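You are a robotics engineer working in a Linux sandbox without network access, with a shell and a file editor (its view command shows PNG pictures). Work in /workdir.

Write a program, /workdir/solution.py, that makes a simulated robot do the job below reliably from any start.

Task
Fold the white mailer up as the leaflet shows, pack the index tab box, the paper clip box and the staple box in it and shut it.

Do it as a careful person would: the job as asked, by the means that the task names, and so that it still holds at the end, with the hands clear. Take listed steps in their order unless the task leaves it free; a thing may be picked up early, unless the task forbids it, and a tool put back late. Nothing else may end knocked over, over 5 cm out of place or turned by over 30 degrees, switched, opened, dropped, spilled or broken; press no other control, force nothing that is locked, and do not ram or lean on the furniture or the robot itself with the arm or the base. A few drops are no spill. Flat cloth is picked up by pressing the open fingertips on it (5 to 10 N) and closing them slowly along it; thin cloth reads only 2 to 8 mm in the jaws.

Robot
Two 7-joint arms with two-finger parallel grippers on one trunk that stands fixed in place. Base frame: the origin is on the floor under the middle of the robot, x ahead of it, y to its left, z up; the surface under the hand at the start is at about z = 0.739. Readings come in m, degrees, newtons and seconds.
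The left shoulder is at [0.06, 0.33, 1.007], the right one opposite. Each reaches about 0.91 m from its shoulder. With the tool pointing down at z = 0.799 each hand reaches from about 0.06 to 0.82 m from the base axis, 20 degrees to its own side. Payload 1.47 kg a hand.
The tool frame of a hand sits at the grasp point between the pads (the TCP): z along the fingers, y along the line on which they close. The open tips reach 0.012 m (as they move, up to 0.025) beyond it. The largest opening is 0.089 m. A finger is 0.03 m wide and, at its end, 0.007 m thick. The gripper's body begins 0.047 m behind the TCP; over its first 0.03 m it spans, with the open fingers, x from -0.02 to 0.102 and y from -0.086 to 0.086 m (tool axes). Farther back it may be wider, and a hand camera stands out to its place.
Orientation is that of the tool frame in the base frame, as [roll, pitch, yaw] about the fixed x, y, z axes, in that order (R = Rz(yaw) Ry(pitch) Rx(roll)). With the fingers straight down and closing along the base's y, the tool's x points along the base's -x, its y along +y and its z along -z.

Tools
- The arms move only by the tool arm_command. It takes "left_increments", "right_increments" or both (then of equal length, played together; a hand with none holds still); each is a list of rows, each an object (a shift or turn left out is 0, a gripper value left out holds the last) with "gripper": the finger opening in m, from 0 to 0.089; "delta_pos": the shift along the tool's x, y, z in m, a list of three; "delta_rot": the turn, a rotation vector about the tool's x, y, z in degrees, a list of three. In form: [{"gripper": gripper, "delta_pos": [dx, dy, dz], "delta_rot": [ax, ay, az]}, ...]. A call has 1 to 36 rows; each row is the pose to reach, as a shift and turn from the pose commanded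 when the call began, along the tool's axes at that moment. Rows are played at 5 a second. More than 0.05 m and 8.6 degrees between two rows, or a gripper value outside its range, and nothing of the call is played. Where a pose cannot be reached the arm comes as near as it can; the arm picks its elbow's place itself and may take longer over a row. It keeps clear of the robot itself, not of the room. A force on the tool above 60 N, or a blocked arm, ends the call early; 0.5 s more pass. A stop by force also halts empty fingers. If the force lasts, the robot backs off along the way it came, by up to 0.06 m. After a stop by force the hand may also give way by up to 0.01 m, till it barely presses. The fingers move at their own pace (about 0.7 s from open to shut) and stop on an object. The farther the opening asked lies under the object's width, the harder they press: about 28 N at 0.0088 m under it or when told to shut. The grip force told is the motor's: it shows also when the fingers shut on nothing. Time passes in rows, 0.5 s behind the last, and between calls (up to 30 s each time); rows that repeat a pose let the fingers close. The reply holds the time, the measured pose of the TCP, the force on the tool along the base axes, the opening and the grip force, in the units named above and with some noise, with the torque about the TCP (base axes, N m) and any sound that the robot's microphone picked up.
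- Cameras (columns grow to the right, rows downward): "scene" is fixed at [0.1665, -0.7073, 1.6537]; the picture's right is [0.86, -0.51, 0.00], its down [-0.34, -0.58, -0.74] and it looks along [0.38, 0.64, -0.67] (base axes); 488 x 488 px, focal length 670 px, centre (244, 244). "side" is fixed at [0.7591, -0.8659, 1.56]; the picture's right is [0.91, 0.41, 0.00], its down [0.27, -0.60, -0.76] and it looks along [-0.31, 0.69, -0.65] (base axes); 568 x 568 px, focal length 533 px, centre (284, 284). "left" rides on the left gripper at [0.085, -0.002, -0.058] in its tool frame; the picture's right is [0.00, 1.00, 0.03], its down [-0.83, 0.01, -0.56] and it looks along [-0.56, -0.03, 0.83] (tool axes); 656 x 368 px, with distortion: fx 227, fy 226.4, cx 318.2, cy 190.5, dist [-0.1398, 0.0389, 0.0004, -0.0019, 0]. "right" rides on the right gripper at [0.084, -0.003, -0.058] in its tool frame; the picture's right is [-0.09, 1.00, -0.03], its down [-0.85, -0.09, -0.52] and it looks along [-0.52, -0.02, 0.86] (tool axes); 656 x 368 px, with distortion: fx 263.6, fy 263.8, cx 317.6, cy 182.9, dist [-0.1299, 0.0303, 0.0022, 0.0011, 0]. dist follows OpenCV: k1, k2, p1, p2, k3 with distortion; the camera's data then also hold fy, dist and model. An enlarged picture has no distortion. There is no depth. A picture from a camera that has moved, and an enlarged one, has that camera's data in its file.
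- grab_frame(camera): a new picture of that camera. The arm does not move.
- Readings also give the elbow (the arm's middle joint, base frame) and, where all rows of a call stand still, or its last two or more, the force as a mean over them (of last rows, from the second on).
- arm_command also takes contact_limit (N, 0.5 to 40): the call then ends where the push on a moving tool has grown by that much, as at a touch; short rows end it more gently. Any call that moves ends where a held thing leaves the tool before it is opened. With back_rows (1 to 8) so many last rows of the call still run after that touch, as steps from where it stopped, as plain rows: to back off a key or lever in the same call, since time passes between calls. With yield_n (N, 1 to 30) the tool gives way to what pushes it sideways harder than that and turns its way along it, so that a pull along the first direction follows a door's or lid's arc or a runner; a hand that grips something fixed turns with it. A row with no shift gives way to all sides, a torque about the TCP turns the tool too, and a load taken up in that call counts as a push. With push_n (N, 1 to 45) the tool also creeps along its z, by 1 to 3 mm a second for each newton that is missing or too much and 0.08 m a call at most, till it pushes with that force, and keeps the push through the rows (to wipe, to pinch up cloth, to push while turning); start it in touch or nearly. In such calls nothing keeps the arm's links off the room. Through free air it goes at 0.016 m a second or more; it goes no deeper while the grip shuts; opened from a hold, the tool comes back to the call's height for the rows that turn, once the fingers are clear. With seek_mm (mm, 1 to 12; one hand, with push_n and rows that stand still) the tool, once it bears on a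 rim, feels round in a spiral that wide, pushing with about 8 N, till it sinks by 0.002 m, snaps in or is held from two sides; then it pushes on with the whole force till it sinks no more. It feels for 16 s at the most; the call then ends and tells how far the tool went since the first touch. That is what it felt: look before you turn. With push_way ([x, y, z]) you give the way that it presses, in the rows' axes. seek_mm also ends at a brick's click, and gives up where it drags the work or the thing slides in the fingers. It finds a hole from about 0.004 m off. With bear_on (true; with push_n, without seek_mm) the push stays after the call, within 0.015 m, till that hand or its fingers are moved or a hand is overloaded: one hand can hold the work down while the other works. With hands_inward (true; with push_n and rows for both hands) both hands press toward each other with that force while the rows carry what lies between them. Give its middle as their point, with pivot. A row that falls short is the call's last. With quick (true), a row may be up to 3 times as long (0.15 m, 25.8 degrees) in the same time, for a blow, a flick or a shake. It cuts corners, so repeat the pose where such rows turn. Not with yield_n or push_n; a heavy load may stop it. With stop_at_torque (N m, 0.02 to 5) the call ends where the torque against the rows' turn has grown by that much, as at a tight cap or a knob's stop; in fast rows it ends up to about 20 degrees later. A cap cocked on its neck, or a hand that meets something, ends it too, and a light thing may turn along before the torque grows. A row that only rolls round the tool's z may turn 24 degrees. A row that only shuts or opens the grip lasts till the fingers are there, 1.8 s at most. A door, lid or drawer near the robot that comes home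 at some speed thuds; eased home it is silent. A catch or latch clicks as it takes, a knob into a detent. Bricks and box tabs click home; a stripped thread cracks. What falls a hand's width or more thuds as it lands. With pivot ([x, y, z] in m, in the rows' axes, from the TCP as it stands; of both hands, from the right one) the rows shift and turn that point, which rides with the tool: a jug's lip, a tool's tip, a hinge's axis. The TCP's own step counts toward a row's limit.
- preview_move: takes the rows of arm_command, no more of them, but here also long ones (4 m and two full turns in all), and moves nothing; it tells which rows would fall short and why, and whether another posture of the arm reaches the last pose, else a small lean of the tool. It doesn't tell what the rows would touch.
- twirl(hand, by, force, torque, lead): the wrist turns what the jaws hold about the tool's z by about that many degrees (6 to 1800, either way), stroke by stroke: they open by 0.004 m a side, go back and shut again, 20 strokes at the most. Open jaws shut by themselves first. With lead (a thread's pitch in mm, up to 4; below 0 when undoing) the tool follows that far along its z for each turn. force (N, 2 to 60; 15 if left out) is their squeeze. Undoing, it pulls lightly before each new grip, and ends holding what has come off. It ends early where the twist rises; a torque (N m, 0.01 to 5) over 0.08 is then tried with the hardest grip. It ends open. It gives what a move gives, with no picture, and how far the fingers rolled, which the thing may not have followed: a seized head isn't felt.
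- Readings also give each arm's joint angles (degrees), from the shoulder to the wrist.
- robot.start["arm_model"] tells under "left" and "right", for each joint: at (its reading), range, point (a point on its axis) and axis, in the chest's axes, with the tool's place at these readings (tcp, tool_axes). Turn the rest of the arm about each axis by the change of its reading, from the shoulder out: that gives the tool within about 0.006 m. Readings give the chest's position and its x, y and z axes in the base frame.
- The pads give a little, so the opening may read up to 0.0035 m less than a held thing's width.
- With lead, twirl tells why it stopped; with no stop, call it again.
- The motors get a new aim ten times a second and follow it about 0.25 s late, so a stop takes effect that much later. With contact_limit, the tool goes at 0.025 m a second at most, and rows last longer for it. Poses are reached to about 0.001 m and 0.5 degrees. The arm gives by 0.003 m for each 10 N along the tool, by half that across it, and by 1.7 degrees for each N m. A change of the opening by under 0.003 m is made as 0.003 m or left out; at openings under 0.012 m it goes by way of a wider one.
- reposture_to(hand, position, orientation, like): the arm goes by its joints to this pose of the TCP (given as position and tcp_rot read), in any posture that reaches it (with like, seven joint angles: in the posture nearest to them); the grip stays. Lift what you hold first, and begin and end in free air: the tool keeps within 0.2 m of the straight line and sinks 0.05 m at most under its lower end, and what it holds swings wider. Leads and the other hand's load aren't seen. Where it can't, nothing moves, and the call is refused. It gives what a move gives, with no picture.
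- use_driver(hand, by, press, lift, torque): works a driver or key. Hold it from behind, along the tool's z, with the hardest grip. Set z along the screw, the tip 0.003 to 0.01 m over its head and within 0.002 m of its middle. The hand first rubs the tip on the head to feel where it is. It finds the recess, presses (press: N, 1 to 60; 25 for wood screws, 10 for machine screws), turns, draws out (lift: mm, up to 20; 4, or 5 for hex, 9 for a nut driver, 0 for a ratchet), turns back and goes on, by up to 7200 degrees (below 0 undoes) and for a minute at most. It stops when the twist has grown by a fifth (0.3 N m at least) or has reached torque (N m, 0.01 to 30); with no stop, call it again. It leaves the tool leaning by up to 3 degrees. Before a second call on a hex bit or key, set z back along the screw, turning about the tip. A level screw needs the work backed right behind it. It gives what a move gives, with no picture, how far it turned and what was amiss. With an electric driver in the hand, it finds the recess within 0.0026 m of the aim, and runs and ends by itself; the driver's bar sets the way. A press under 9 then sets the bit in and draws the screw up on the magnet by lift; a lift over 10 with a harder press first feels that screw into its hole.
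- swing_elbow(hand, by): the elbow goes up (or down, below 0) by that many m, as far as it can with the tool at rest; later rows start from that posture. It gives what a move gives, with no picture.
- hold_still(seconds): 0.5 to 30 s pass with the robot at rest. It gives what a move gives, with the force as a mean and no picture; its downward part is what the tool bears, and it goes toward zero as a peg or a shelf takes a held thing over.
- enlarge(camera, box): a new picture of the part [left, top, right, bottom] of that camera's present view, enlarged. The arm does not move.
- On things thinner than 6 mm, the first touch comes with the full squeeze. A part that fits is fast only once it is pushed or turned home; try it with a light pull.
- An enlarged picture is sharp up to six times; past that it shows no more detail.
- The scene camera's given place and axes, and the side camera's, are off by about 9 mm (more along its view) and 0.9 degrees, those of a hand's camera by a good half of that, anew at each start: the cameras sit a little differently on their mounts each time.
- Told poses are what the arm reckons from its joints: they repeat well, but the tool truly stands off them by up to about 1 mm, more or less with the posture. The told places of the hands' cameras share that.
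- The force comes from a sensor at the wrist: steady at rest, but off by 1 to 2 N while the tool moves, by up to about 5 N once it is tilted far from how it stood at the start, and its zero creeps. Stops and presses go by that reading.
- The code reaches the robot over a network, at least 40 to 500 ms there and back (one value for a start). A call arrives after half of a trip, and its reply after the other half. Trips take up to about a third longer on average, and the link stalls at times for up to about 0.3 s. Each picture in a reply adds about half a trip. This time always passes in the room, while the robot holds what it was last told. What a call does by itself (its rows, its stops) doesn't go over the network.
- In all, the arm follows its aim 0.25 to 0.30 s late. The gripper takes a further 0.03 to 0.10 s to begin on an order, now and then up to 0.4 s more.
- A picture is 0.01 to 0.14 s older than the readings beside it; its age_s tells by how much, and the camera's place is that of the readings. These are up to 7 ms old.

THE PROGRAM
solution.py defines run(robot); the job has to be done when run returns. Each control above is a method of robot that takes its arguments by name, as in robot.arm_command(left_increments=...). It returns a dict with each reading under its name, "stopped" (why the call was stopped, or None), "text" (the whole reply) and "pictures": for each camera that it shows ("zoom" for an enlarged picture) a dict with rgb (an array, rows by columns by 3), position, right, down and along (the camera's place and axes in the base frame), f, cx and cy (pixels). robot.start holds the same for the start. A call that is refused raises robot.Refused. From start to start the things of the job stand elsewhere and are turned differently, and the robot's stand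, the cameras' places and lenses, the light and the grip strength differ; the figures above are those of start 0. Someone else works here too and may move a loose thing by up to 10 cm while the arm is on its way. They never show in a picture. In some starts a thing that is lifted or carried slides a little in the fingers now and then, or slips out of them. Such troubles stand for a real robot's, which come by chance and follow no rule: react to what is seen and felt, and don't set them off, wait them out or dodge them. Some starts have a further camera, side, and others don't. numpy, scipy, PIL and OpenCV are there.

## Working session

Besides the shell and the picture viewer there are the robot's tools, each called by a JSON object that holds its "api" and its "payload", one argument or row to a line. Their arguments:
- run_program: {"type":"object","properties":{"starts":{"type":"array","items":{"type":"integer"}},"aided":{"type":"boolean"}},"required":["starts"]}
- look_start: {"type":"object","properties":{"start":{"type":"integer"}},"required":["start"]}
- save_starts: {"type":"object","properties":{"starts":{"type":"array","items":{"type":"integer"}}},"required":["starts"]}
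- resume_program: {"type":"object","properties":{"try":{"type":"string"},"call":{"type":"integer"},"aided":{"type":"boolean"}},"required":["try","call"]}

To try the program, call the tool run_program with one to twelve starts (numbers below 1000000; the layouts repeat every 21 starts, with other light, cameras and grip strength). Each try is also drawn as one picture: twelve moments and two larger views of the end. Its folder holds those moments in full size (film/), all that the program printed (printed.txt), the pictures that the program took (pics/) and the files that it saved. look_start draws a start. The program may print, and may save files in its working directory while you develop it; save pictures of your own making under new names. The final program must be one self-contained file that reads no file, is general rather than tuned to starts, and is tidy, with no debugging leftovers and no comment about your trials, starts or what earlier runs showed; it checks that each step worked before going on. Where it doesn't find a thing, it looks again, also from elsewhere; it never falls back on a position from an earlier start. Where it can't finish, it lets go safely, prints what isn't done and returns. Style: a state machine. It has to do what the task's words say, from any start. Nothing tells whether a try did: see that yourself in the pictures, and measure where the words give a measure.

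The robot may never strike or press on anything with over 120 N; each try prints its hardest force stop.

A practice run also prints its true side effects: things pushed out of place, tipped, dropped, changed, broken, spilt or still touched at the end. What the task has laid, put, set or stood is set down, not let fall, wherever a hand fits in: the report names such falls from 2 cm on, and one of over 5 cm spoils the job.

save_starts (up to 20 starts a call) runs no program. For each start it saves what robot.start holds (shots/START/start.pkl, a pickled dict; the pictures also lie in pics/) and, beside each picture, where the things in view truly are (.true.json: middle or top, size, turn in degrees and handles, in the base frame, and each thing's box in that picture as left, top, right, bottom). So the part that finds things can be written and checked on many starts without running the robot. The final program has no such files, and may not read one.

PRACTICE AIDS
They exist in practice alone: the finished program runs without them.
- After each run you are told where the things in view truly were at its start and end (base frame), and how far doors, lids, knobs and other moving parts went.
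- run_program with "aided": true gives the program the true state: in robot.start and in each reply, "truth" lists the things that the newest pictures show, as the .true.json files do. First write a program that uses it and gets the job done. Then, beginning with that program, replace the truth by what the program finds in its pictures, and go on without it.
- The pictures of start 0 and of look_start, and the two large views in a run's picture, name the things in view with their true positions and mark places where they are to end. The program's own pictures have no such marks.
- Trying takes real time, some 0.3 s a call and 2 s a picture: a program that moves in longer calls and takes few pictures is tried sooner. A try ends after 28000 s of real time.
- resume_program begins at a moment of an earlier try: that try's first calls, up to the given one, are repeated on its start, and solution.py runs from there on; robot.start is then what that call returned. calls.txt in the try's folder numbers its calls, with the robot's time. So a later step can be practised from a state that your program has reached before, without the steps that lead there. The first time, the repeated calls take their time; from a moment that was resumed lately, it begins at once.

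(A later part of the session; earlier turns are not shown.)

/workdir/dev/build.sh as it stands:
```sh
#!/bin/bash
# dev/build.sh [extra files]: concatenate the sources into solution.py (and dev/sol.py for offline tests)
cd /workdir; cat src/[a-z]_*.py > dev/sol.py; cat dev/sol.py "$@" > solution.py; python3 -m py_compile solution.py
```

```bash
cd /workdir && cat /tmp/exp.py; cat dev/wrap.py; cat dev/brief.sh; cat dev/sec.sh; ls runs | tail -20
```

```text
def _exp(scene,hands):
    mailer=scene.mailer; side=1; arm=hands[1]
    for s in SIDES:
        a=hands[s]; a.forget_aim(); a.bearing_on=False; a.aim=a.aim._replace(g=0 if s>0 else a.pose.g,p=a.aim.p-a.give(a.force))
    mailer.state.update({'front':88,'back':88,('outer',1):87,('rim',1):5,('inner',1):25})
    grip=EarGrip(scene,hands); grip.drawn=np.array([81.,81])
    if D.which=='82':
        grip.draw=lambda *a: None
        lock_side(scene,hands,1,grip); grip.release()
    else:
        wall = partial(astride, mailer, side, 0.088)
        hands.go(1,wall(0.07,0)); grip.release(); hands.look(1,-1)
        for f in (10,20,30,42):
            hands.go(side, wall(0.072, 0)._replace(p=wall(0.072, 0).p + arm.give(-UP * f)), step=0.003); hands.look(1,-1)
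        hands.go(1,wall(0.07,0)); raise KeyboardInterrupt
STATES['lock the first side']=STATES['lock the first side']._replace(action=_exp)
D.UNTIL='place the tray'; D.ONCE=True
_r2=run
def run(robot):
    D.which='76' if robot.start['left_ft_force'][2]>15 else '82'
    D.RESUME=('096_start'+D.which,'lock the first side'); _r2(robot)


# ================= DEV WRAPPER (never in the final program)
import pickle, traceback, time, glob, sys
class D: un=[]; T={}; was={}; n=0; f=None; seen=[]; t=0; looks=[]; state=''; scene=None; CHEAT=False; FINE=(); RESUME=None; UNTIL=None; ONCE=False
def log(*a): print(*a,file=D.f,flush=True)
def fmt(v,k=1): return ' '.join('%.*f'%(k,x) for x in v)
TN={'front wall':'front','back wall':'back','lid':'lid','tuck flap':'tuck'}
for _s,_k in((1,'right '),(-1,'left ')): TN.update({_k+a:(b,_s) for a,b in(('front ear','front ear'),('back ear','back ear'),('outer wall','outer'),('wall top','rim'),('inner wall','inner'),('lid wing','wing'))})
def short(k): return k if isinstance(k,str) else ''.join(w[0] for w in k[0].split())+'+-'[k[1]<0]
def true_state():
    t=D.T.get('white mailer')
    if not t: return {}
    return dict(x=t['centre'][0],y=t['centre'][1],yaw=t['yaw'],**{}) | {TN[k]:v['now'] for k,v in D.T.items() if k in TN}
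class Spy:
    def __init__(s,r): s.r=r; s.start=r.start; s.Refused=r.Refused; s.note(r.start)
    def note(s,r):
        D.t=r.get('time',D.t); D.seen=[]
        for t in r.get('truth',[]): k=t['name'].replace('white mailer ',''); D.T[k]=t; D.seen.append(k)
    def __getattr__(s,name):
        def call(**kw):
            try: r=getattr(s.r,name)(**kw)
            except s.Refused as e: log('  REFUSED',name,str(e)[:150]); raise
            D.n+=1; s.note(r)
            if name=='grab_frame': return r
            fr=[f for f in traceback.extract_stack() if f.name not in('call','command','play','go','fly','take')][-1]
            msg='#%d t=%.0f %s'%(D.n,D.t,fr.name); m=D.scene and D.scene.mailer
            for h in('left','right'):
                if h+'_increments' in kw or kw.get('hand')==h:
                    R=Rotation.from_euler('xyz',r[h+'_tcp_rot'],degrees=True).as_matrix(); tip=np.array(r[h+'_position'])+(D.scene.hands[1 if h=='left' else -1].errors[6:] if D.scene else 0)+R[:,2]*tip_length(r[h+'_opening']); F=np.array(r[h+'_ft_force'])
                    msg+=' %s(%s) F(%s)'%(h[0].upper(),fmt((m.to_own(tip) if m else tip)*1000),fmt(F@m.axes if m else F,0))+(' o%.1f'%(r[h+'_opening']*1000)+('/%.0f'%r[h+'_grasp_force'] if r[h+'_grasp_force']>.5 else '') if r[h+'_opening']>.0004 else '')
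            ex=' '.join(l for l in r['text'].split('\n') if not l.startswith(('left_','right_','chest','time','left joints','right joints','stops so far')))
            for u,v in(('the force on the tool changed by as much as was asked','TOUCH'),("; the commanded pose now lies on the row's line, as far along as the tool got",''),('hand out of reach, approached as far as the arm can','SHORT'),(' (1 is at the shoulder)',''),('; the commanded pose is now the measured one','')): ex=ex.replace(u,v)
            ch=[]
            for k,v in true_state().items():
                if abs(v-D.was.get(k,0))>(.0015 if k in('x','y') else 1.5): D.was[k]=v; ch.append('%s=%.0f'%(short(k),v*1000 if k in('x','y') else v))
            for k in BOX_SIZES:
                if k in D.T and norm(np.subtract(D.T[k]['centre'],D.was.get(k,0)))>.0015: D.was[k]=D.T[k]['centre']; ch.append('%s(%s y%d t%d)'%(k[:3],fmt(np.array(D.was[k])*1000,0),D.T[k]['yaw'],D.T[k]['tilt']))
            if fr.name in D.FINE: ch=['%s=%.1f'%(short(TN[k]),D.T[k]['now']) for k in D.seen if k in TN and short(TN[k])[0] not in 'wlt']
            log(msg,ex[:160],'|',*ch)
            return r
        return call
def _wrap():
    look,locate,check,locate_box=Hands.look,Scene.locate,Scene.check,Scene.locate_box
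    def look2(s,*sides):
        V=look(s,*sides); m=D.scene.mailer
        D.looks.append(dict(n=D.n,state=D.state,views=[(v.picture,v.errors.copy(),[tuple(h) for h in v.hands]) for v in V],prior=m and dict(m.state),true=true_state(),T=dict(D.T),fresh=[TN[k] for k in D.seen if k in TN],unsure=D.un,locked=m and set(m.locked),boxes={k:dict(b.state) for k,b in D.scene.boxes.items()}))
        return V
    def diff(s):
        t=true_state(); m=s.mailer
        if not t: return fmt([m['x']*1000,m['y']*1000,m['yaw']])+' '+' '.join('%s=%.0f'%(short(k),m[k]) for k in PANELS if abs(m[k]-D.was.get(k,0))>3 and not D.was.update({k:m[k]}))
        return 'err(%s) '%fmt([(m['x']-t['x'])*1000,(m['y']-t['y'])*1000,wrap(m['yaw']-t['yaw'])])+' '.join('%s=%.0f/%.0f'%(short(k),m[k],t[k]) for k in PANELS if k in t and abs(m[k]-t[k])>4)
    def cheat(s):
        t=true_state(); m=s.mailer
        if D.CHEAT: m.state.update({k:v for k,v in t.items() if abs(wrap(m[k]-v))>(.003 if k in('x','y') else 2 if k=='yaw' else 8)})
    def locate2(s,*a,**k):
        D.un=list(a[0]) if a else []
        try: r=locate(s,*a,**k)
        except Failure:
            log('  LOOK%d FAILED'%(len(D.looks)-1))
            if not D.CHEAT: raise
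            r=0
        log('  look%d %.2f'%(len(D.looks)-1,agreement(s.mailer,s.views)),diff(s)); cheat(s); return r
    def check2(s,folds,*a,**k):
        try: check(s,folds,*a,**k)
        except Failure as e:
            log('  CHECK FAILED',e)
            if not D.CHEAT: raise
        log('  check',*['%s=%.0f/%.0f'%(short(k),s.mailer[k],true_state().get(k,0)) for k in folds]); cheat(s)
        if D.CHEAT and any(not v[1]-5<=s.mailer[k]<=v[2]+5 for k,v in folds.items()): raise Failure('truly out of range')
    def box2(s,name,views):
        r=locate_box(s,name,views); b=s.boxes[name]; t=D.T.get(name)
        log('  box%d'%(len(D.looks)-1),name[:5],r,'%.2f'%sureness(b,views,s.mailer),fmt(b.origin*1000,0),t and 'err(%s) %.1f size %s'%(fmt((b.origin-t['centre'])[:2]*1000),wrap(2*(b['yaw']-t['yaw']))/2,fmt((b.size-t['size'])*1000))); return r
    Hands.look,Scene.locate,Scene.check,Scene.locate_box=look2,locate2,check2,box2
    def spy(name,action):
        def act(scene,hands):
            D.scene=scene; D.state=name
            if D.RESUME:
                if name!=D.RESUME[1]: return
                S=pickle.load(open('/workdir/runs/%s/state_%s.pkl'%(D.RESUME[0],name),'rb')); D.RESUME=None; D.n=S['n']
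                scene.mailer=Mailer(0,0,0,0).altered(S['mailer']); scene.mailer.locked=S.get('locked',{'base'}); scene.boxes={k:SmallBox(k,0,0,0,0).altered(v) for k,v in S['boxes'].items()}; scene.packed=[scene.boxes[k] for k in S['packed']]
                scene.plan=Plan(scene.mailer['z'],0.005); scene.margin=S['margin']
                for side,(mount,aim,on) in S['arms'].items(): hands[side].errors[:len(mount)]=mount; hands[side].aim=Pose(*aim); hands[side].bearing_on=on
            log('==',name,'call',D.n,'t=%.0f'%D.t,*([fmt(a.errors*np.repeat([1e3,1,1e3],3))+' |' for a in hands.arms.values()] if name in('calibrate','lift the front wall') else []))
            if scene.mailer and not glob.glob('state_%s.pkl'%name): pickle.dump(dict(n=D.n,mailer=scene.mailer.state,locked=scene.mailer.locked,boxes={k:b.state for k,b in scene.boxes.items()},packed=[b.name for b in scene.packed],margin=scene.margin,arms={s:(hands[s].errors,tuple(hands[s].aim),hands[s].bearing_on) for s in SIDES}),open('state_%s.pkl'%name,'wb'))
            if name==D.UNTIL: raise KeyboardInterrupt
            try: return action(scene,hands)
            except Failure as e:
                log('!! FAILURE',name,':',e)
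                if D.ONCE: raise KeyboardInterrupt
                raise
        return act
    for k,v in STATES.items(): STATES[k]=v._replace(action=spy(k,v.action))
_run=run
def run(robot):
    D.f=open('log.txt','w'); _wrap(); t0=time.time()
    try: _run(Spy(robot)); log('== END')
    except KeyboardInterrupt: pass
    except Failure: pass
    except Exception: log('!! CRASH',traceback.format_exc()[-900:])
    finally:
        log('== time %.0f real %.0f cpu %.0f'%(D.t,time.time()-t0,time.process_time()))
        for L in D.looks: L['views']=[({**p,'rgb':cv2.imencode('.png',p['rgb'])[1]},m,h) for p,m,h in L['views']]
        pickle.dump(D.looks,open('looks.pkl','wb'))
#!/bin/bash
# dev/brief.sh RUNNUMBER : one-glance result of each start
for d in /workdir/runs/$1_start*; do echo "--- $(basename $d): $(grep '^== ' $d/log.txt | tail -2 | tr '\n' ' ' | cut -c1-110)"; grep -E '^!!|REFUSED|SHORT|crack|thud|Error' $d/log.txt | cut -c1-${2:-150} | head -${3:-8}; done
#!/bin/bash
# sec.sh RUN[_startN] state-pattern [width]: the log of the matching states (B=1 keeps the boxes)
cd /workdir; Q='s/ (ind|pap|sta)\([^)]*\)//g;'; [ -n "$B" ] && Q=''
for d in $(ls -d runs/$1 runs/$1_* 2>/dev/null); do echo "--- $d"; awk -v p="$2" '/^== /{on=($0~p)} on' $d/log.txt | grep -vE '^#[0-9]+ t=[0-9]+ (unwind|rise|turn_hands) .*\|$' | sed -E "$Q"'s/ +/ /g; s/ t=[0-9]+//; s/ F\(-?[01] -?[01] -?[01]\)//g; s/ \|$//' | cut -c1-${3:-190}; done
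091_start9
092_start63
092_start64
092_start66
092_start67
092_start69
092_start70
092_start71
093_start63
094_start67
095_start67
096_start72
096_start75
096_start76
096_start77
096_start78
096_start80
096_start82
097_start82
098_start76
```

```bash
cd /workdir && cat src/e_scene.py src/g_pack.py src/h_lid.py
```

```text
class Scene:
    """What is known of the mailer, the boxes and the desk, kept up to date from pictures."""
    VIEWPOINTS = [((0.48, 0.25, 1.08), (0, 25, 180)), ((0.56, 0.2, 1.03), (75, 15, 230)),
                  ((0.55, 0.3, 1.02), (-70, 45, 130)), ((0.55, 0.17, 1.0), (0, 0, 0)),
                  ((0.62, 0.2, 1.08), (0, 50, 180)), ((0.42, 0.45, 1.05), (30, 30, 200))]
    LIKELY, SURE = 0.54, 0.65           # shares of a thing's edges that the pictures confirm

    def __init__(self, hands):
        self.hands = hands
        self.mailer = self.plan = self.margin = None
        self.boxes, self.carried, self.packed, self.views = {}, set(), [], []

    def look_round(self):
        """Take the hands from one high viewpoint to the next; yields all views so far."""
        self.views = []
        for place, axes in self.VIEWPOINTS:
            poses = {side: Pose(np.multiply(place, (1, side, 1)), hand_axes(*np.multiply(axes, (side, 1, side))), 0)
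                     for side in SIDES}
            if self.views:
                self.hands.fly({side: [pose] for side, pose in poses.items()})
            else:
                for side, pose in poses.items():
                    self.hands.unwind(side, pose)
            self.views = self.views + self.hands.look(*SIDES)
            yield self.views

    def survey(self):
        """Find everything. The flat blank also shows how the cameras sit and how high the desk is."""
        for views in self.look_round():
            if len(views) < 8:
                continue
            mailer = self.mailer = find_blank(views[:2] + views[6:], 0.74)
            fit(mailer, views, dict(x=0.02, y=0.02, z=0.01, yaw=3), (12, 8, 5, 3, 1.5, 1.5),
                [self.hands[side].errors for side in SIDES])
            self.boxes = {name: find_box(SmallBox(name, 0, 0, mailer['z'], 0), views, mailer) for name in BOX_SIZES}
            if min(agreement(mailer, views), *(sureness(box, views, mailer) for box in self.boxes.values())) > self.SURE:
                self.plan = Plan(mailer['z'], 0.005)
                self.margin = desk_margin(self.plan, views, mailer, self.boxes.values())
                return
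        raise Failure('the flat mailer and the three boxes were not all found')

    def locate(self, unsure=()):
        """Look how the mailer lies and is folded. Returns how far it is from where it was thought to be."""
        self.views = self.hands.look(*SIDES)
        found = find_mailer(self.mailer, self.views, unsure)
        if agreement(found, self.views) < self.LIKELY:
            raise Failure('the mailer is not seen as it should be')
        moved = norm(found.to_base(X / 10) - self.mailer.to_base(X / 10))
        self.mailer.state.update(found.state)
        return moved

    def find_again(self):
        """Study the mailer afresh from beside it. If it is not there, seek it from high up first."""
        def study():
            self.turn_hands({side: self.ready(side) for side in SIDES})
            self.hands.fly({side: [self.ready(side)] for side in SIDES})
            self.locate(PANELS)

        try:
            study()
        except Failure:
            self.rise()
            *_, views = self.look_round()
            self.mailer.state.update(find_mailer(self.mailer, views, ()).state)
            study()

    def check(self, folds):
        """Look whether panels stand as they should. folds: name -> (likely, least, greatest) angle."""
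        self.mailer.state.update({name: angles[0] for name, angles in folds.items()})
        self.locate(folds)
        for name, (_, least, greatest) in folds.items():
            if not least <= self.mailer[name] <= greatest:
                raise Failure('the panel %s stands at %d degrees' % (name, self.mailer[name]))

    def locate_box(self, name, views):
        """Whether these views show a box for sure; its place is then brought up to date."""
        box = find_box(self.boxes[name], views, self.mailer)
        if sureness(box, views, self.mailer) > self.SURE:
            self.boxes[name] = box
        return self.boxes[name] is box

    def approach(self, ways):
        """Fly along ways(), and follow the mailer if it has been moved in the meantime."""
        self.hands.fly(ways())
        for _ in range(3):
            if self.locate() < 0.005:
                return
            self.hands.fly({side: way[-1:] for side, way in ways().items()})
        raise Failure('the mailer does not keep still')

    def headroom(self):
        """The height at which a hand passes over everything."""
        return self.mailer['z'] + (0.28 if self.mailer['back'] > 20 else 0.18)

    def rise(self):
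        top = self.headroom()
        ways = {side: [arm.drawn_in(arm.shifted(UP * (top - arm.aim.p[2])))]
                for side, arm in self.hands.arms.items() if arm.aim.p[2] < top - 0.01}
        if ways:
            self.hands.fly(ways)

    def turn_hands(self, poses):
        """Turn the hands as in these poses, high up and each out on its own side."""
        def outside(side, pose):
            place = pose.p[0], side * max(side * pose.p[1], 0.26), self.headroom()
            return self.hands[side].drawn_in(pose._replace(p=np.array(place)))

        self.rise()
        self.hands.fly({side: [outside(side, arm.aim)] for side, arm in self.hands.arms.items()})
        for side, pose in poses.items():
            self.hands.unwind(side, outside(side, pose))

    def ready(self, side):
        """Where a hand waits beside the mailer, clear of all panels and with a good view of them."""
        return self.mailer.pose([0.21, -0.07, 0.12], hand_axes(-90, 45, 0), side=side)


# ---------------------------------------------------------------- the small boxes

CARRY = 0.035                           # how far a box is lifted on its way over the desk
SPARE, GRIP = 0.022, -0.001             # the opening less a box's width, on the way to it and holding it
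PACK_LEAN = 6                           # keeps the wrist off the open lid
CAMERA_BLOCK = ((0.02, -0.025, -0.13), (0.125, 0.025, -0.04))


class Grasp(namedtuple('Grasp', 'side camera lean tilt offset')):
    """A way to take a box: the camera's bearing from its length, the wrist's lean towards the
    camera and its tilt across, and the fingers' offset towards the camera."""

    def width(self, box):
        return box.size[0 if self.camera % 180 else 1]

    def pose(self, box, spare=0, lift=0):
        turn = rot(UP, self.camera)
        R = turn @ rot(X, self.tilt) @ hand_axes(0, self.lean, 0)
        z = (0.002 if self.tilt else 0.0045) + FINGER[0] * abs(R[2, 0]) + (self.width(box) / 2 + 0.012) * abs(R[2, 1])
        pose = box.pose(turn @ X * self.offset + UP * (z + lift), R, self.width(box))
        return pose._replace(g=min(pose.g + spare, WIDEST))


PACKING_GRASPS = [Grasp(side, camera, PACK_LEAN, 0, 0.012) for side, camera in product(SIDES, (0, 180))]
ALL_GRASPS = [Grasp(side, camera, lean, tilt, offset * np.sign(lean)) for side, camera, lean, tilt, offset in product(
    SIDES, (0, 90, 180, 270), (20, 10, 0, -10, -20, -30, -40, -50, -56), (0, -8, 8), (-0.008, 0.012))]


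def best_grasp(scene, hands, box, grasps):
    """The easiest of these grasps that is within reach and clear of the other things, or None."""
    others = [scene.mailer] + [other for other in scene.boxes.values() if other.name != box.name]
    points = np.concatenate([thing.edges()[0] for thing in others])
    points = points[points[:, 2] > scene.mailer['z'] + 0.005]
    costs = {}
    for grasp in grasps:
        arm, pose = hands[grasp.side], grasp.pose(box, SPARE)
        if not arm.reaches(pose) or grasp.width(box) > 0.076:
            continue
        local = (points - pose.p) @ pose.R
        if not any(((local > low) & (local < high)).all(axis=1).any() for low, high in [*hand_blocks(pose.g), CAMERA_BLOCK]):
            stretch, roll = arm.strain(pose)
            room = scene.plan.read(scene.margin, pose.p + np.array([X * 0.11, Y * 0.08, Y * -0.08]) @ pose.R.T).min()
            costs[grasp] = (abs(grasp.lean) / 30 + abs(grasp.tilt) / 4 + grasp.camera % 180 / 120 + roll / 150
                            + 5 * abs(stretch - 0.3) + 15 * abs(grasp.offset) + 30 * max(0, 0.04 - room))
    return min(costs, key=costs.get, default=None)


def work_zone(scene):
    """For each cell of the plan, its distance from the room that the mailer and the hands need."""
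    mailer = scene.mailer
    if mailer['back'] > 45:
        return scene.plan.distance_to([mailer.to_base([(x, y, 0) for x, y in product((-0.2, 0.2), (-0.1, 0.3))])])
    way = way_to_work_place(scene)
    level_hand = way[-1].to_base([(x, y, 0) for x, y in product((-0.33, 0), (-0.05, 0.05))])
    return scene.plan.distance_to([level_hand] + [blank.outline() for blank in way])


def parking_place(scene, hands, box, grasp):
    """The box on the nearest free patch of desk from where it can be packed later."""
    plan, arm = scene.plan, hands[grasp.side]
    apart = plan.distance_to(other.outline() for other in scene.boxes.values() if other.name != box.name)
    radius = norm(box.size[:2]) / 2
    lack = (np.maximum(radius + 0.048 - work_zone(scene), 0) + np.maximum(radius + 0.055 - apart, 0)
            + np.maximum(radius + 0.03 - scene.margin, 0) * 2)[::2, ::2].ravel()
    places = plan.points[::2, ::2].reshape(-1, 3)
    for place in places[np.argsort(norm(places - box.origin) + 30 * lack)]:
        turn = bearing(place - arm.shoulder) - bearing(box.origin - arm.shoulder)
        parked = box.altered(dict(zip('xyz', place), yaw=box['yaw'] + turn))
        out = min(norm((place - hands[side].shoulder)[:2]) for side in SIDES)
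        if 0.3 < out < 0.65 and arm.reaches(grasp.pose(parked)):
            return parked
    raise Failure('there is no room to put the %s aside' % box.name)


def rest(side):
    return Pose(np.array([0.38, side * 0.42, 1.0]), hand_axes(0), 0)


def round_tray(scene, side, point, pose):
    """A pose at the tray's front corner, if the way to or from a point beside the tray calls for it."""
    x, y, _ = scene.mailer.to_own(point)
    if scene.mailer['back'] < 45 or y < -0.15:
        return []
    return [pose._replace(p=np.r_[scene.mailer.to_base([np.sign(x) * 0.27, -0.16, 0])[:2], pose.p[2]])]


def reach_for(scene, hands, name, grasps):
    """Bring open jaws round a box, and follow it if it is moved. Returns the grasp, or None."""
    def has_stayed():
        found = scene.boxes[name]
        found.state['yaw'] = box['yaw'] + wrap(2 * (found['yaw'] - box['yaw'])) / 2
        return norm(found.to_base(X / 20) - box.to_base(X / 20)) < 0.008

    grasp = None
    for _ in range(7):
        box = scene.boxes[name]
        last, grasp = grasp, grasp and best_grasp(scene, hands, box, [grasp]) or best_grasp(scene, hands, box, grasps)
        if not grasp:
            return None
        side = grasp.side
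        if grasp != last:
            scene.rise()
            hands.fly({-side: [rest(-side)]})
            hands.unwind(side, hands[side].drawn_in(grasp.pose(box, SPARE, scene.headroom() - box['z'])))
        hands.fly({side: [grasp.pose(box, SPARE, 0.05)]})
        if not scene.locate_box(name, hands.look(side)):
            scene.rise()
            grasp = None
            if not any(scene.locate_box(name, views) for views in scene.look_round()):
                raise Failure('the %s is not to be seen' % name)
        elif has_stayed():
            box = scene.boxes[name]
            hands.fly({side: [grasp.pose(box, SPARE, 0.022)]})
            blocked = hands.go(side, grasp.pose(box, SPARE), step=0.005, contact_limit=5)
            if scene.locate_box(name, hands.look(side)) and has_stayed() and not blocked:
                scene.boxes[name] = box.altered(dict(scale=max(box['scale'], scene.boxes[name]['scale'])))
                return grasp
            hands.fly({side: [grasp.pose(box, SPARE, 0.05)]})
    raise Failure('the jaws did not get round the %s' % name)


def pick_up(hands, box, grasp):
    """The jaws close in small steps till they just hold the box, for a firm grip would crush it."""
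    arm, felt = hands[grasp.side], []
    for spare in np.arange(0.0033, -0.006, -0.0003):
        hands.go(grasp.side, *(grasp.pose(box, spare + more) for more in (0.004, 0, 0)))
        if felt or arm.squeeze > 0.5:
            felt.append(arm.squeeze > 1.4)
        if arm.squeeze > 1.4 and (len(felt) > 3 or sum(felt) > 1):
            box.state['scale'] *= (arm.aim.g - GRIP) / grasp.width(box)
            return hands.go(grasp.side, grasp.pose(box, GRIP, CARRY), step=0.015, carrying=True)
    raise Failure('the fingers missed the %s' % box.name)


def set_down(hands, box, grasp):
    """Lower the box till it bears on what is under it, and open the fingers."""
    arm = hands[grasp.side]
    hands.go(grasp.side, grasp.pose(box, GRIP, 0.007), step=0.015, carrying=True)
    hands.go(grasp.side, grasp.pose(box, GRIP, -0.005), step=0.0015, carrying=True, contact_limit=3)
    hands.go(grasp.side, arm.shifted(0, grasp.width(box) + 0.01))


def park(scene, hands, name):
    grasp = reach_for(scene, hands, name, ALL_GRASPS)
    if not grasp:
        raise Failure('the %s is out of reach' % name)
    box = scene.boxes[name]
    parked = parking_place(scene, hands, box, grasp)
    pick_up(hands, box, grasp)
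    parked.state['scale'] = box['scale']
    hands.go(grasp.side, grasp.pose(parked, GRIP, CARRY), carrying=True)
    set_down(hands, parked, grasp)
    scene.boxes[name] = parked
    hands.fly({grasp.side: [grasp.pose(parked, 0.01, 0.06)]})
    if not scene.locate_box(name, hands.look(grasp.side)):
        raise Failure('the %s is not where it was put' % name)


def make_room(scene, hands):
    """Move the boxes that lie where the blank or the hands have to go, or too far off to be packed."""
    for _ in range(6):
        zone = work_zone(scene)
        in_the_way = [box for box in scene.boxes.values() if scene.plan.read(zone, box.outline()).min() < 0.025
                      or not best_grasp(scene, hands, box, PACKING_GRASPS)]
        if not in_the_way:
            return scene.rise()
        park(scene, hands, max(in_the_way, key=lambda box: bool(best_grasp(scene, hands, box, ALL_GRASPS))).name)
    raise Failure('a box stays in the way')


def stack_height(scene):
    return BOARD + sum(box['height'] * box['scale'] for box in scene.packed)


def in_tray(scene, box):
    return (abs(scene.mailer.to_own(box.origin)[:2]) < (0.08, 0.05)).all()


def lies_packed(scene, hands, name, side):
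    """Look into the tray: does the box lie there, and leave the wings and the tuck flap their room?"""
    mailer = scene.mailer
    above = partial(mailer.pose, R=hand_axes(-90, PACK_LEAN, -90), g=0.06)
    hands.fly({side: [above([0, -0.03, 0.116])]})
    scene.locate()
    hands.fly({side: [above([0, -0.11, 0.166])]})
    for z in stack_height(scene), BOARD:
        likely = scene.boxes[name].altered(dict(zip('xyz', mailer.to_base(UP * z)), yaw=mailer['yaw'] + 90))
        box = find_box(likely, scene.views, mailer)
        if sureness(box, scene.views, mailer) > scene.SURE and in_tray(scene, box):
            scene.boxes[name] = box
            x, y, _ = mailer.to_own(box.edges()[0]).T
            return abs(x).max() < 0.075 and y.min() > -0.048
    return False


def lower_into_tray(scene, hands, name, grasp):
    """Stack the held box in the middle of the tray, with its length from front to back."""
    mailer, box, side, floor = scene.mailer, scene.boxes[name], grasp.side, stack_height(scene)
    back = min(0.05 - box.size[0] / 2, 0.006)          # the tuck flap needs a gap at the front

    def at(y, z):
        return box.altered(dict(zip('xyz', mailer.to_base([0, y, z])), yaw=mailer['yaw'] - 90 - grasp.camera))

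    if not in_tray(scene, box):
        before_tray = grasp.pose(at(-0.13, CARRY), GRIP)
        hands.go(side, *round_tray(scene, side, box.origin, before_tray), before_tray, grasp.pose(at(-0.12, 0.078), GRIP),
                 carrying=True)
    for _ in range(3):
        hands.go(side, grasp.pose(at(-0.003, 0.078), GRIP), carrying=True)
        seen = at(-0.003, 0.078)
        held = seen.origin
        scene.locate()
        fit(seen, scene.views[SIDES.index(side):][:1], dict(x=0.004, y=0.004), (16, 8, 3), behind=mailer)
        grasp = grasp._replace(offset=grasp.offset + (seen.origin - held) @ mailer.axes[:, 1])
        hands.go(side, grasp.pose(at(-0.001, 0.074), GRIP), step=0.01, carrying=True)
        if not hands.go(side, grasp.pose(at(0, 0.055), GRIP), grasp.pose(at(back, floor + 0.007), GRIP),
                        step=0.005, carrying=True, contact_limit=8) or hands[side].tip()[2] < mailer['z'] + floor + 0.02:
            set_down(hands, at(back, floor), grasp)
            return hands.fly({side: [grasp.pose(at(y, z), 0.01) for y, z in ((back, floor + 0.02), (-0.005, 0.075))]})
    hands.go(side, *(grasp.pose(at(y, 0.078), GRIP) for y in (0, -0.16)), carrying=True)
    scene.boxes[name] = at(-0.16, 0)
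    set_down(hands, scene.boxes[name], grasp)
    raise Failure('it catches on the tray')


def pack(scene, hands, name):
    if name in scene.carried:
        scene.turn_hands({1: scene.mailer.pose([0.2, -0.11, 0], hand_axes(-90))})
        hands.fly({1: [scene.mailer.pose([0, -0.11, 0.166], hand_axes(-90))]})
    if name not in scene.carried or not lies_packed(scene, hands, name, 1):
        grasp = reach_for(scene, hands, name, PACKING_GRASPS)
        if not grasp and not in_tray(scene, scene.boxes[name]):
            park(scene, hands, name)
            grasp = reach_for(scene, hands, name, PACKING_GRASPS)
        if not grasp:
            raise Failure('it cannot be taken from above')
        pick_up(hands, scene.boxes[name], grasp)
        scene.carried.add(name)
        lower_into_tray(scene, hands, name, grasp)
        if not lies_packed(scene, hands, name, grasp.side):
            raise Failure('it is not seen in its place')
    scene.packed.append(scene.boxes[name])


# ---------------------------------------------------------------- the lid

HALF_SHUT = 42                          # the wings are in the tray and the tuck flap still swings free


def on_lid(lid, x, along, under=0):
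    """A point by the lid, which leans forward by this angle."""
    return (0, 0.055, 0.067) + rot(X, lid) @ (x, -under, along)


def on_tuck(lid, tuck, x, along, over=0):
    return on_lid(lid, x, 0.1038 + along * cos(tuck) + over * sin(tuck), along * sin(tuck) - over * cos(tuck))


def wing_pose(mailer, side, lid, wing, g, up=0, out=0):
    point = on_lid(lid, 0.0825 + 0.036 * cos(wing) + out, 0.066 + up, 0.036 * sin(wing))
    return mailer.pose(point, rot(X, lid) @ hand_axes(-wing), g, side=side)


def saddle(mailer, lid, tuck, on=0.055, out=0.042, gap=0, x=0.01):
    """Open jaws astride the tuck flap's crease: one fingertip on the lid, the other on the flap."""
    a, b = on_lid(lid, x, on, -BOARD / 2), on_tuck(lid, tuck, x, out, BOARD / 2)
    R = rot(X, bearing(((b - a)[2], (a - b)[1])) - 90) @ hand_axes(0)
    return mailer.pose((a + b) / 2 - R[:, 2] * gap, R, min(norm(b - a), WIDEST))


def fold_wings(scene, hands):
    """Pinch both wings, turn them in and lead them into the tray with the lid half shut."""
    mailer = scene.mailer

    def both(*keys):
        return {side: [wing_pose(mailer, side, lid, max(wing, mailer['wing', side]), *more) for lid, wing, *more in keys]
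                for side in SIDES}

    scene.turn_hands({side: mailer.pose([0.2, -0.08, 0], hand_axes(-90), side=side) for side in SIDES})
    scene.approach(lambda: {side: [scene.ready(side)] for side in SIDES})
    start = mailer['lid'] + mailer['back'] - 90
    if start > 36 or mailer['tuck'] > 20:
        return
    hands.fly({side: [mailer.pose([0.15, -0.03, 0.19], hand_axes(-60), 0.04, side=side), *way]
               for side, way in both((start, 0, 0.04, 0.045)).items()})
    hands.play(both((start, 0, 0.04, 0.02), (start, 0, 0.04), (start, 0, 0), (start, 0, 0)))
    check_pinch(hands, *SIDES)
    hands.play(both(*((start, wing, 0) for wing in np.linspace(8, 97, 12))))
    hands.play(both(*((lid, 97, 0) for lid in np.linspace(start, HALF_SHUT + 1, 8))))
    mailer.state.update({'back': 91, 'lid': HALF_SHUT, ('wing', 1): 90, ('wing', -1): 90})


def tucked(mailer):
    _, y, z = on_tuck(mailer['lid'], mailer['tuck'], 0, 0.06)
    return y > -0.062 and z < 0.06


def fold_tuck(scene, hands):
    """Fold the tuck flap with the right hand and pass it to the left. One holds the mailer throughout."""
    mailer = scene.mailer

    def off_wing(side):
        hands.go(side, *(wing_pose(mailer, side, HALF_SHUT, 92, *key)
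                         for key in ((0,), (0.016,), (0.016, 0.035), (0.016, 0.04, 0.08))))

    def pinch(lid, tuck, g, x=0.058):
        R = rot(X, min(lid + tuck, 122)) @ hand_axes(180, 90, 0)
        return mailer.pose(on_tuck(lid, tuck, x, 0.034), R, g, side=-1)

    if tucked(mailer):
        return
    by_wings = hands[1].pinches()
    if by_wings:
        off_wing(-1)
    else:
        hold_wall(scene, hands, 1, 30)
    lid, start = mailer['lid'], max(mailer['tuck'], 0)
    g = 0.05 - 0.03 * sin(start)
    hands.fly({-1: [pinch(lid, start, g, x) for x in (0.16, 0.1 if by_wings else 0.115)]})
    scene.locate()
    hands.go(-1, *(pinch(lid, start, opening) for opening in (g, 0, 0)))
    check_pinch(hands, -1)
    if by_wings:
        off_wing(1)
    else:
        hands.go(-1, *(pinch(angle, start, 0) for angle in np.linspace(lid, HALF_SHUT, 6)))
        hands.lift_off(1)
    astride_crease = partial(saddle, mailer, HALF_SHUT, out=0.036)
    hands.fly({1: [mailer.pose([0.17, -0.02, 0.18], hand_axes(-45)), astride_crease(start, gap=0.04, x=0.08),
                   astride_crease(start, gap=0.015)]})
    hands.go(1, astride_crease(start))
    mailer.state.update(lid=HALF_SHUT, tuck=72)
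    mailer.lock({('wing', side): 88.5 for side in SIDES})
    angles = np.linspace(start + 8, 80, 11)
    hands.play({1: [astride_crease(tuck - 8) for tuck in angles], -1: [pinch(HALF_SHUT, tuck, 0) for tuck in angles]})
    hands.go(1, saddle(mailer, HALF_SHUT, 80))
    hands.go(-1, pinch(HALF_SHUT, 80, 0.014))
    hands.go(-1, pinch(HALF_SHUT, 80, 0.014, 0.1))
    hands.fly({-1: [on_wall(mailer, -1, 0.03, 0.03)._replace(g=0.014)]})


def tuck_in(scene, hands):
    """Lead the tuck flap in behind the front wall, and the lid on till it stays down."""
    mailer = scene.mailer

    def on_top(lid, gap=0):
        return pad_pose(mailer, on_lid(lid, 0.01, 0.06, -BOARD / 2) + UP * gap, hand_axes(0, 20, -90), Y, 0.07)

    hold_wall(scene, hands, -1, 32)
    if tucked(mailer):
        return
    hands.go(1, *(saddle(mailer, *key) for key in ((44, 88), (46, 96), (48, 104), (50, 111))), step=0.012)
    mailer.state.update(lid=48, tuck=110)
    scene.locate()
    hands.go(1, *(saddle(mailer, *key) for key in (
        (50, 111), (54, 112, 0.057), (58, 112, 0.059, 0.04), (62, 111, 0.06, 0.037), (68, 106, 0.06, 0.031),
        (71, 102, 0.06, 0.028), (74, 98, 0.06, 0.025))))
    hands.go(1, *map(on_top, (78, 82, 86)))
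    hands.fly({1: [on_top(86, 0.025), on_top(86, 0.09)]})
    mailer.state.update(lid=80, tuck=98)
    scene.locate(['lid'])
    if not tucked(mailer):
        raise Failure('it stays outside the front wall')


def press_lid(scene, hands):
    mailer = scene.mailer

    def finger(lid, gap, x=0):
        return fingertip(mailer, on_lid(lid, x, 0.085, -BOARD / 2 - gap), rot(X, lid) @ Y, hand_axes(0))

    hands.fly({1: [finger(mailer['lid'], gap) for gap in (0.05, 0.045, 0.04, 0.02)]})
    hands.go(1, *(finger(lid, -0.002) for lid in np.linspace(min(mailer['lid'], 85), 90, 6)))
    hands.go(1, finger(90, -0.009), step=0.002)
    hands.go(1, finger(90, 0), finger(90, 0.05, 0.05))
    hands.lift_off(-1)
    hands.fly({side: [scene.ready(side)] for side in SIDES})
    mailer.state.update(tuck=90)
    scene.check({'lid': (90, 85, 100)})
```

```bash
cd /workdir && sed -i 's/hands.go(1,wall(0.07,0)); grip.release()/hands.go(1,wall(0.078,0)); grip.release()/' /tmp/exp.py && dev/build.sh dev/wrap.py /tmp/exp.py && grep -n "grip.release(); hands.look" /tmp/exp.py
```

```text
12:        hands.go(1,wall(0.078,0)); grip.release(); hands.look(1,-1)
```

{"api": "resume_program", "payload": {
  "try": "096_start76",
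  "call": 296,
  "aided": true
}}

```text
start 76: the program ran to its end; ended at 512 s after 18 calls; force stops 0; side effects: starter box right roll is still touched; picture: runs/099_start76/film.png
truly, at the start (base frame, m): white mailer middle [0.62, -0.024, 0.74], turned 144.0 degrees; index tab box middle [0.562, 0.354, 0.746], turned -103.0 degrees; white mailer inside top [0.618, -0.028, 0.742], turned 144.0 degrees; paper clip box middle [0.707, -0.211, 0.747], turned -171.0 degrees; staple box middle [0.611, -0.335, 0.747], turned -94.0 degrees; white mailer tuck flap middle [0.473, -0.23, 0.74], turned to -0.0 degrees (shut 90.0, open 0.0); white mailer left lid wing middle [0.607, -0.225, 0.74], turned to 0.0 degrees (shut 90.0, open 0.0); white mailer lid middle [0.52, -0.164, 0.74], turned to -0.0 degrees (shut 90.0, open 0.0); white mailer left back ear middle [0.663, -0.16, 0.74], turned to 0.0 degrees (shut 90.0, open 0.0); white mailer back wall middle [0.57, -0.095, 0.74], turned to -0.0 degrees (shut 90.0, open 0.0); white mailer right lid wing middle [0.434, -0.102, 0.74], turned to 0.0 degrees (shut 90.0, open 0.0); white mailer right inner wall middle [0.46, 0.09, 0.74], turned to 0.0 degrees (shut 90.0, open 0.0); white mailer right wall top middle [0.489, 0.07, 0.74], turned to 0.0 degrees (shut 90.0, open 0.0); white mailer right back ear middle [0.478, -0.027, 0.74], turned to 0.0 degrees (shut 90.0, open 0.0); white mailer right outer wall middle [0.518, 0.049, 0.74], turned to -0.0 degrees (shut 90.0, open 0.0); white mailer right front ear middle [0.577, 0.111, 0.74], turned to -0.0 degrees (shut 90.0, open 0.0)
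truly, at the end (base frame, m): white mailer middle [0.531, -0.009, 0.74], turned 90.0 degrees; index tab box middle [0.562, 0.354, 0.746], turned -103.0 degrees; white mailer inside top [0.527, -0.009, 0.742], turned 90.0 degrees; paper clip box middle [0.701, -0.44, 0.747], turned 168.0 degrees; white mailer right wall top middle [0.53, 0.082, 0.807], turned to 70.4 degrees (shut 90.0, open 0.0); white mailer right inner wall middle [0.53, 0.076, 0.776], turned to 105.6 degrees (shut 90.0, open 0.0); white mailer right outer wall middle [0.53, 0.085, 0.773], turned to 89.6 degrees (shut 90.0, open 0.0); white mailer right front ear middle [0.561, 0.082, 0.772], turned to 89.5 degrees (shut 90.0, open 0.0); white mailer right back ear middle [0.495, 0.081, 0.775], turned to 89.5 degrees (shut 90.0, open 0.0); white mailer right lid wing middle [0.464, 0.097, 0.857], turned to 1.4 degrees (shut 90.0, open 0.0); white mailer left lid wing middle [0.466, -0.115, 0.857], turned to 1.2 degrees (shut 90.0, open 0.0); white mailer left wall top middle [0.532, -0.17, 0.741], turned to 0.0 degrees (shut 90.0, open 0.0); white mailer left back ear middle [0.496, -0.103, 0.775], turned to 80.2 degrees (shut 90.0, open 0.0); white mailer left front ear middle [0.562, -0.102, 0.772], turned to 82.1 degrees (shut 90.0, open 0.0); white mailer left outer wall middle [0.532, -0.135, 0.74], turned to 0.1 degrees (shut 90.0, open 0.0); white mailer left inner wall middle [0.532, -0.206, 0.741], turned to -0.0 degrees (shut 90.0, open 0.0)
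truly, parts that move: white mailer tuck flap turns from 90 (shut) to 0 (open) degrees: -0 at the start, -0 to -0 on the way, -0 at the end; white mailer left lid wing turns from 90 (shut) to 0 (open) degrees: 0 at the start, 0 to 1.2 on the way, 1.2 at the end; white mailer lid turns from 90 (shut) to 0 (open) degrees: -0 at the start, -0 to 5.2 on the way, 5.2 at the end; white mailer left back ear turns from 90 (shut) to 0 (open) degrees: 0 at the start, 0 to 80.2 on the way, 80.2 at the end; white mailer back wall turns from 90 (shut) to 0 (open) degrees: -0 at the start, -0 to -0 on the way, -0 at the end; white mailer right lid wing turns from 90 (shut) to 0 (open) degrees: 0 at the start, 0 to 1.4 on the way, 1.4 at the end; white mailer right inner wall turns from 90 (shut) to 0 (open) degrees: 0 at the start, 0 to 106.5 on the way, 105.6 at the end; white mailer right wall top turns from 90 (shut) to 0 (open) degrees: 0 at the start, 0 to 71.1 on the way, 70.4 at the end
```

```bash
cd /workdir && cat runs/099_start76/log.txt | cut -c1-220; dev/sec.sh 096_start76 'lock the first' | head -90
```

```text
== lock the first side call 245 t=495
#246 t=496 _exp L(89.4 -9.6 72.1) F(-1 0 0)  | x=530 y=-9 yaw=91 r+=70 be-=79 fe-=82 i+=106 o+=90 fe+=90 be+=90 lid=5 front=91 ind(562 354 746 y-103 t0)
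#247 t=498 lift_off R(-77.9 1.9 98.9) F(1 0 2) o41.9  |
#248 t=499 release R(-137.4 2.1 99.5) F(0 -0 2) o41.9  |
#251 t=502 _exp L(88.5 -10.7 70.6) F(0 1 16)  | front=90
#254 t=505 _exp L(88.6 -10.7 70.4) F(-0 2 22)  |
#257 t=507 _exp L(88.5 -10.8 70.0) F(0 2 31)  |
#260 t=510 _exp L(88.5 -11.0 69.9) F(1 3 41)  |
#263 t=512 _exp L(88.4 -11.3 70.9) F(1 2 12)  |
== time 512 real 35 cpu 1
--- runs/096_start76
== lock the first side call 245
#246 approach L(209.1 -25.0 22.1) o59.9
 look34 0.81 err(-0.3 -0.6 -0.1) 
#249 feel_desk L(209.0 -25.2 5.7) o59.9
#250 feel_desk L(208.8 -24.9 3.0) o59.9
#251 feel_desk L(209.0 -25.0 3.2) o59.9
#252 feel_desk L(209.1 -24.7 2.0) o59.9
#253 feel_desk L(209.1 -25.1 2.0) F(0 1 2) o60.5
#254 pry L(200.6 -25.0 2.1) F(3 -0 2) o60.8/2
#255 pry L(200.1 -25.1 1.8) F(8 -1 0) o61.9/4
#256 pry L(199.9 -25.2 1.8) F(9 -1 1) o61.9/5
#257 pry L(199.9 -25.2 3.4) F(9 -1 0) o61.9/5
#258 pry L(197.7 -25.4 18.6) F(8 -1 1) o61.9/4 | i+=7 r+=7
#259 pry L(193.6 -25.7 29.4) F(9 0 3) o61.9/5 | i+=12 r+=12
#260 pry L(170.3 -25.6 58.4) F(5 0 5) o61.6/4 | i+=44
#261 pry L(211.6 -25.3 60.6) o59.9 | i+=19 r+=1
 look35 0.83 err(-0.1 -0.6 -0.2) 
 check i+=20/19
#264 lift_off R(-142.8 0.9 35.2)
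#265 approach R(-76.0 -0.5 92.7) o66.1
 look36 0.82 err(-0.7 -0.8 -0.4) 
#268 __init__ R(-75.7 -0.7 79.1) F(-1 -2 26) o65.2 | back=71
 look37 0.81 err(-0.5 -0.9 -0.3) tuck=-4/0
 check front=68/68 back=71/72
#271 draw R(-77.2 1.5 73.1) F(-2 1 21) o44.8 | be-=84 back=83 front=82 fe-=87
 look38 0.77 err(-0.4 -0.9 -0.3) tuck=-4/0
 check front=84/84 back=83/84
#274 raise_side L(270.7 -13.8 31.0) | be-=81 back=85 front=85 fe-=84
#275 raise_side L(95.0 -14.2 91.7) | i+=28 r+=6 o+=85
 look39 0.77 err(-0.8 -0.6 -0.3) 
 check o+=84/85
 look40 0.78 err(-0.5 -0.9 -0.4) 
 check front=86/85 back=85/85
#280 draw R(-78.0 1.7 69.7) F(-2 -1 16) o40.0
 look41 0.79 err(-0.5 -0.7 -0.4) front=89/85
 check front=89/85 back=88/85
#283 fold_rim L(80.4 -16.0 79.6) F(6 0 4) | x=531 yaw=90 i+=36 r+=29 o+=90
#284 fold_rim L(70.5 -15.4 63.5) F(2 2 7) | i+=29 r+=92
#285 fold_rim L(91.5 -14.7 56.3) F(1 -0 2) o76.0/1 | i+=34 r+=77 be+=90 o+=74
#286 roll_side L(81.8 -14.0 22.7) F(1 -0 2) o25.6/4 stopped in row 5 (left hand): the held thing left the tool | be-=84 i+=62 r+=98 o+=90 front=87 fe-=87
#287 roll_side R(-78.4 0.3 70.5) F(-3 0 23) o39.2 | i+=67 r+=94
#288 roll_side L(81.7 -14.5 21.8) o24.8/1 | be-=81 front=90 fe-=82
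#289 roll_side L(79.7 -12.0 9.1) o34.0 | i+=62 r+=97
#290 roll_side L(90.5 -12.6 9.8) F(3 0 3) o9.5/24 | i+=110 r+=70
#291 roll_side L(89.1 -12.4 9.3) o13.7 | be-=80 i+=107
#292 roll_side L(82.5 -11.8 82.5) o49.7
 look42 0.76 err(-0.4 -0.3 0.3) back=92/85 r+=76/70 i+=102/107 fe-=89/82
#295 lock_side L(87.8 -12.5 72.6)
#296 lock_side L(87.7 -12.0 69.6) F(0 2 32)
#297 lock_side L(88.5 -11.9 85.5)
#298 lock_side L(88.4 -11.8 140.0) | back=91
 look43 0.72 err(-0.3 -0.3 0.3) fe+=80/90 be+=73/90 r+=120/70 i+=56/107 fe-=88/82
 check o+=89/90 r+=120/70 i+=56/107
 look44 0.74 err(0.0 -0.4 0.3) fe+=79/90 be+=78/90 r+=120/70 i+=56/107 fe-=89/82
 check front=92/91 back=90/91
#303 draw R(-79.5 1.0 68.8) F(-3 1 19) o46.8 | be-=76 fe-=78
 look45 0.73 err(-0.1 -0.6 0.3) fe+=79/90 be+=79/90 r+=120/70 i+=56/107 fe-=89/78
 check front=90/91 back=90/91
#306 draw R(-79.1 -0.2 72.3) F(-4 0 23) o48.8 | be-=80 i+=62 r+=50
 look46 0.59 err(0.6 -1.4 0.0) front=86/91 fe+=82/90 be+=83/90 o+=102/90 r+=118/50 i+=48/62
 check front=86/91 back=88/91
#309 draw R(-78.2 1.1 68.0) F(-2 -0 17) o47.2 | be-=76 fe-=77
 look47 0.67 err(0.6 -0.6 0.1) fe+=94/90 be+=103/90 o+=102/90 r+=119/50 i+=48/62 fe-=88/77
 check front=92/91 back=90/91
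#312 draw R(-79.7 0.9 69.1) F(-3 1 18) o53.3 | be-=73 fe-=74
 look48 0.68 err(0.3 -0.4 0.1) fe+=110/90 be+=107/90 o+=102/90 r+=119/50 i+=49/62
 check front=90/91 back=90/91
#315 draw R(-77.7 -0.8 74.9) F(-4 -0 27) o53.3 | be-=84 back=80 front=78 fe-=82
#316 gather_side L(204.7 -14.7 46.3) o66.1 | be-=73 back=88 o+=51 front=86 fe-=74
#317 gather_side L(67.4 -14.0 57.6) F(3 1 -0) o60.8/1 | y=-8 be-=72 o+=90
#318 roll_side L(83.2 -14.9 22.5) F(4 -2 2) o23.2/3 | i+=88 r+=76
#319 roll_side L(78.9 -11.1 8.9) o34.4 | i+=83 o+=88
#320 roll_side L(91.5 -11.6 8.3) F(3 0 1) o9.5/24 | i+=110 r+=70 o+=90 front=88
#321 roll_side L(89.8 -11.6 8.4) o13.1 | i+=104 r+=76
#322 roll_side L(81.4 -11.3 82.3) o49.7
 look49 0.77 err(-0.1 -0.0 -0.2) 
#325 lock_side L(87.5 -11.6 71.8) | be-=70
#326 lock_side L(87.0 -11.4 67.5) F(-1 1 29) heard: click, click | i+=86 r+=95
#327 lock_side L(87.9 -11.5 85.2)
#328 lift_off R(-79.2 2.5 101.2) F(0 1 2) o53.6 | x=528 y=-4 yaw=87
#329 fold_first_side R(-138.0 1.2 101.3) F(1 0 2) o53.6
```

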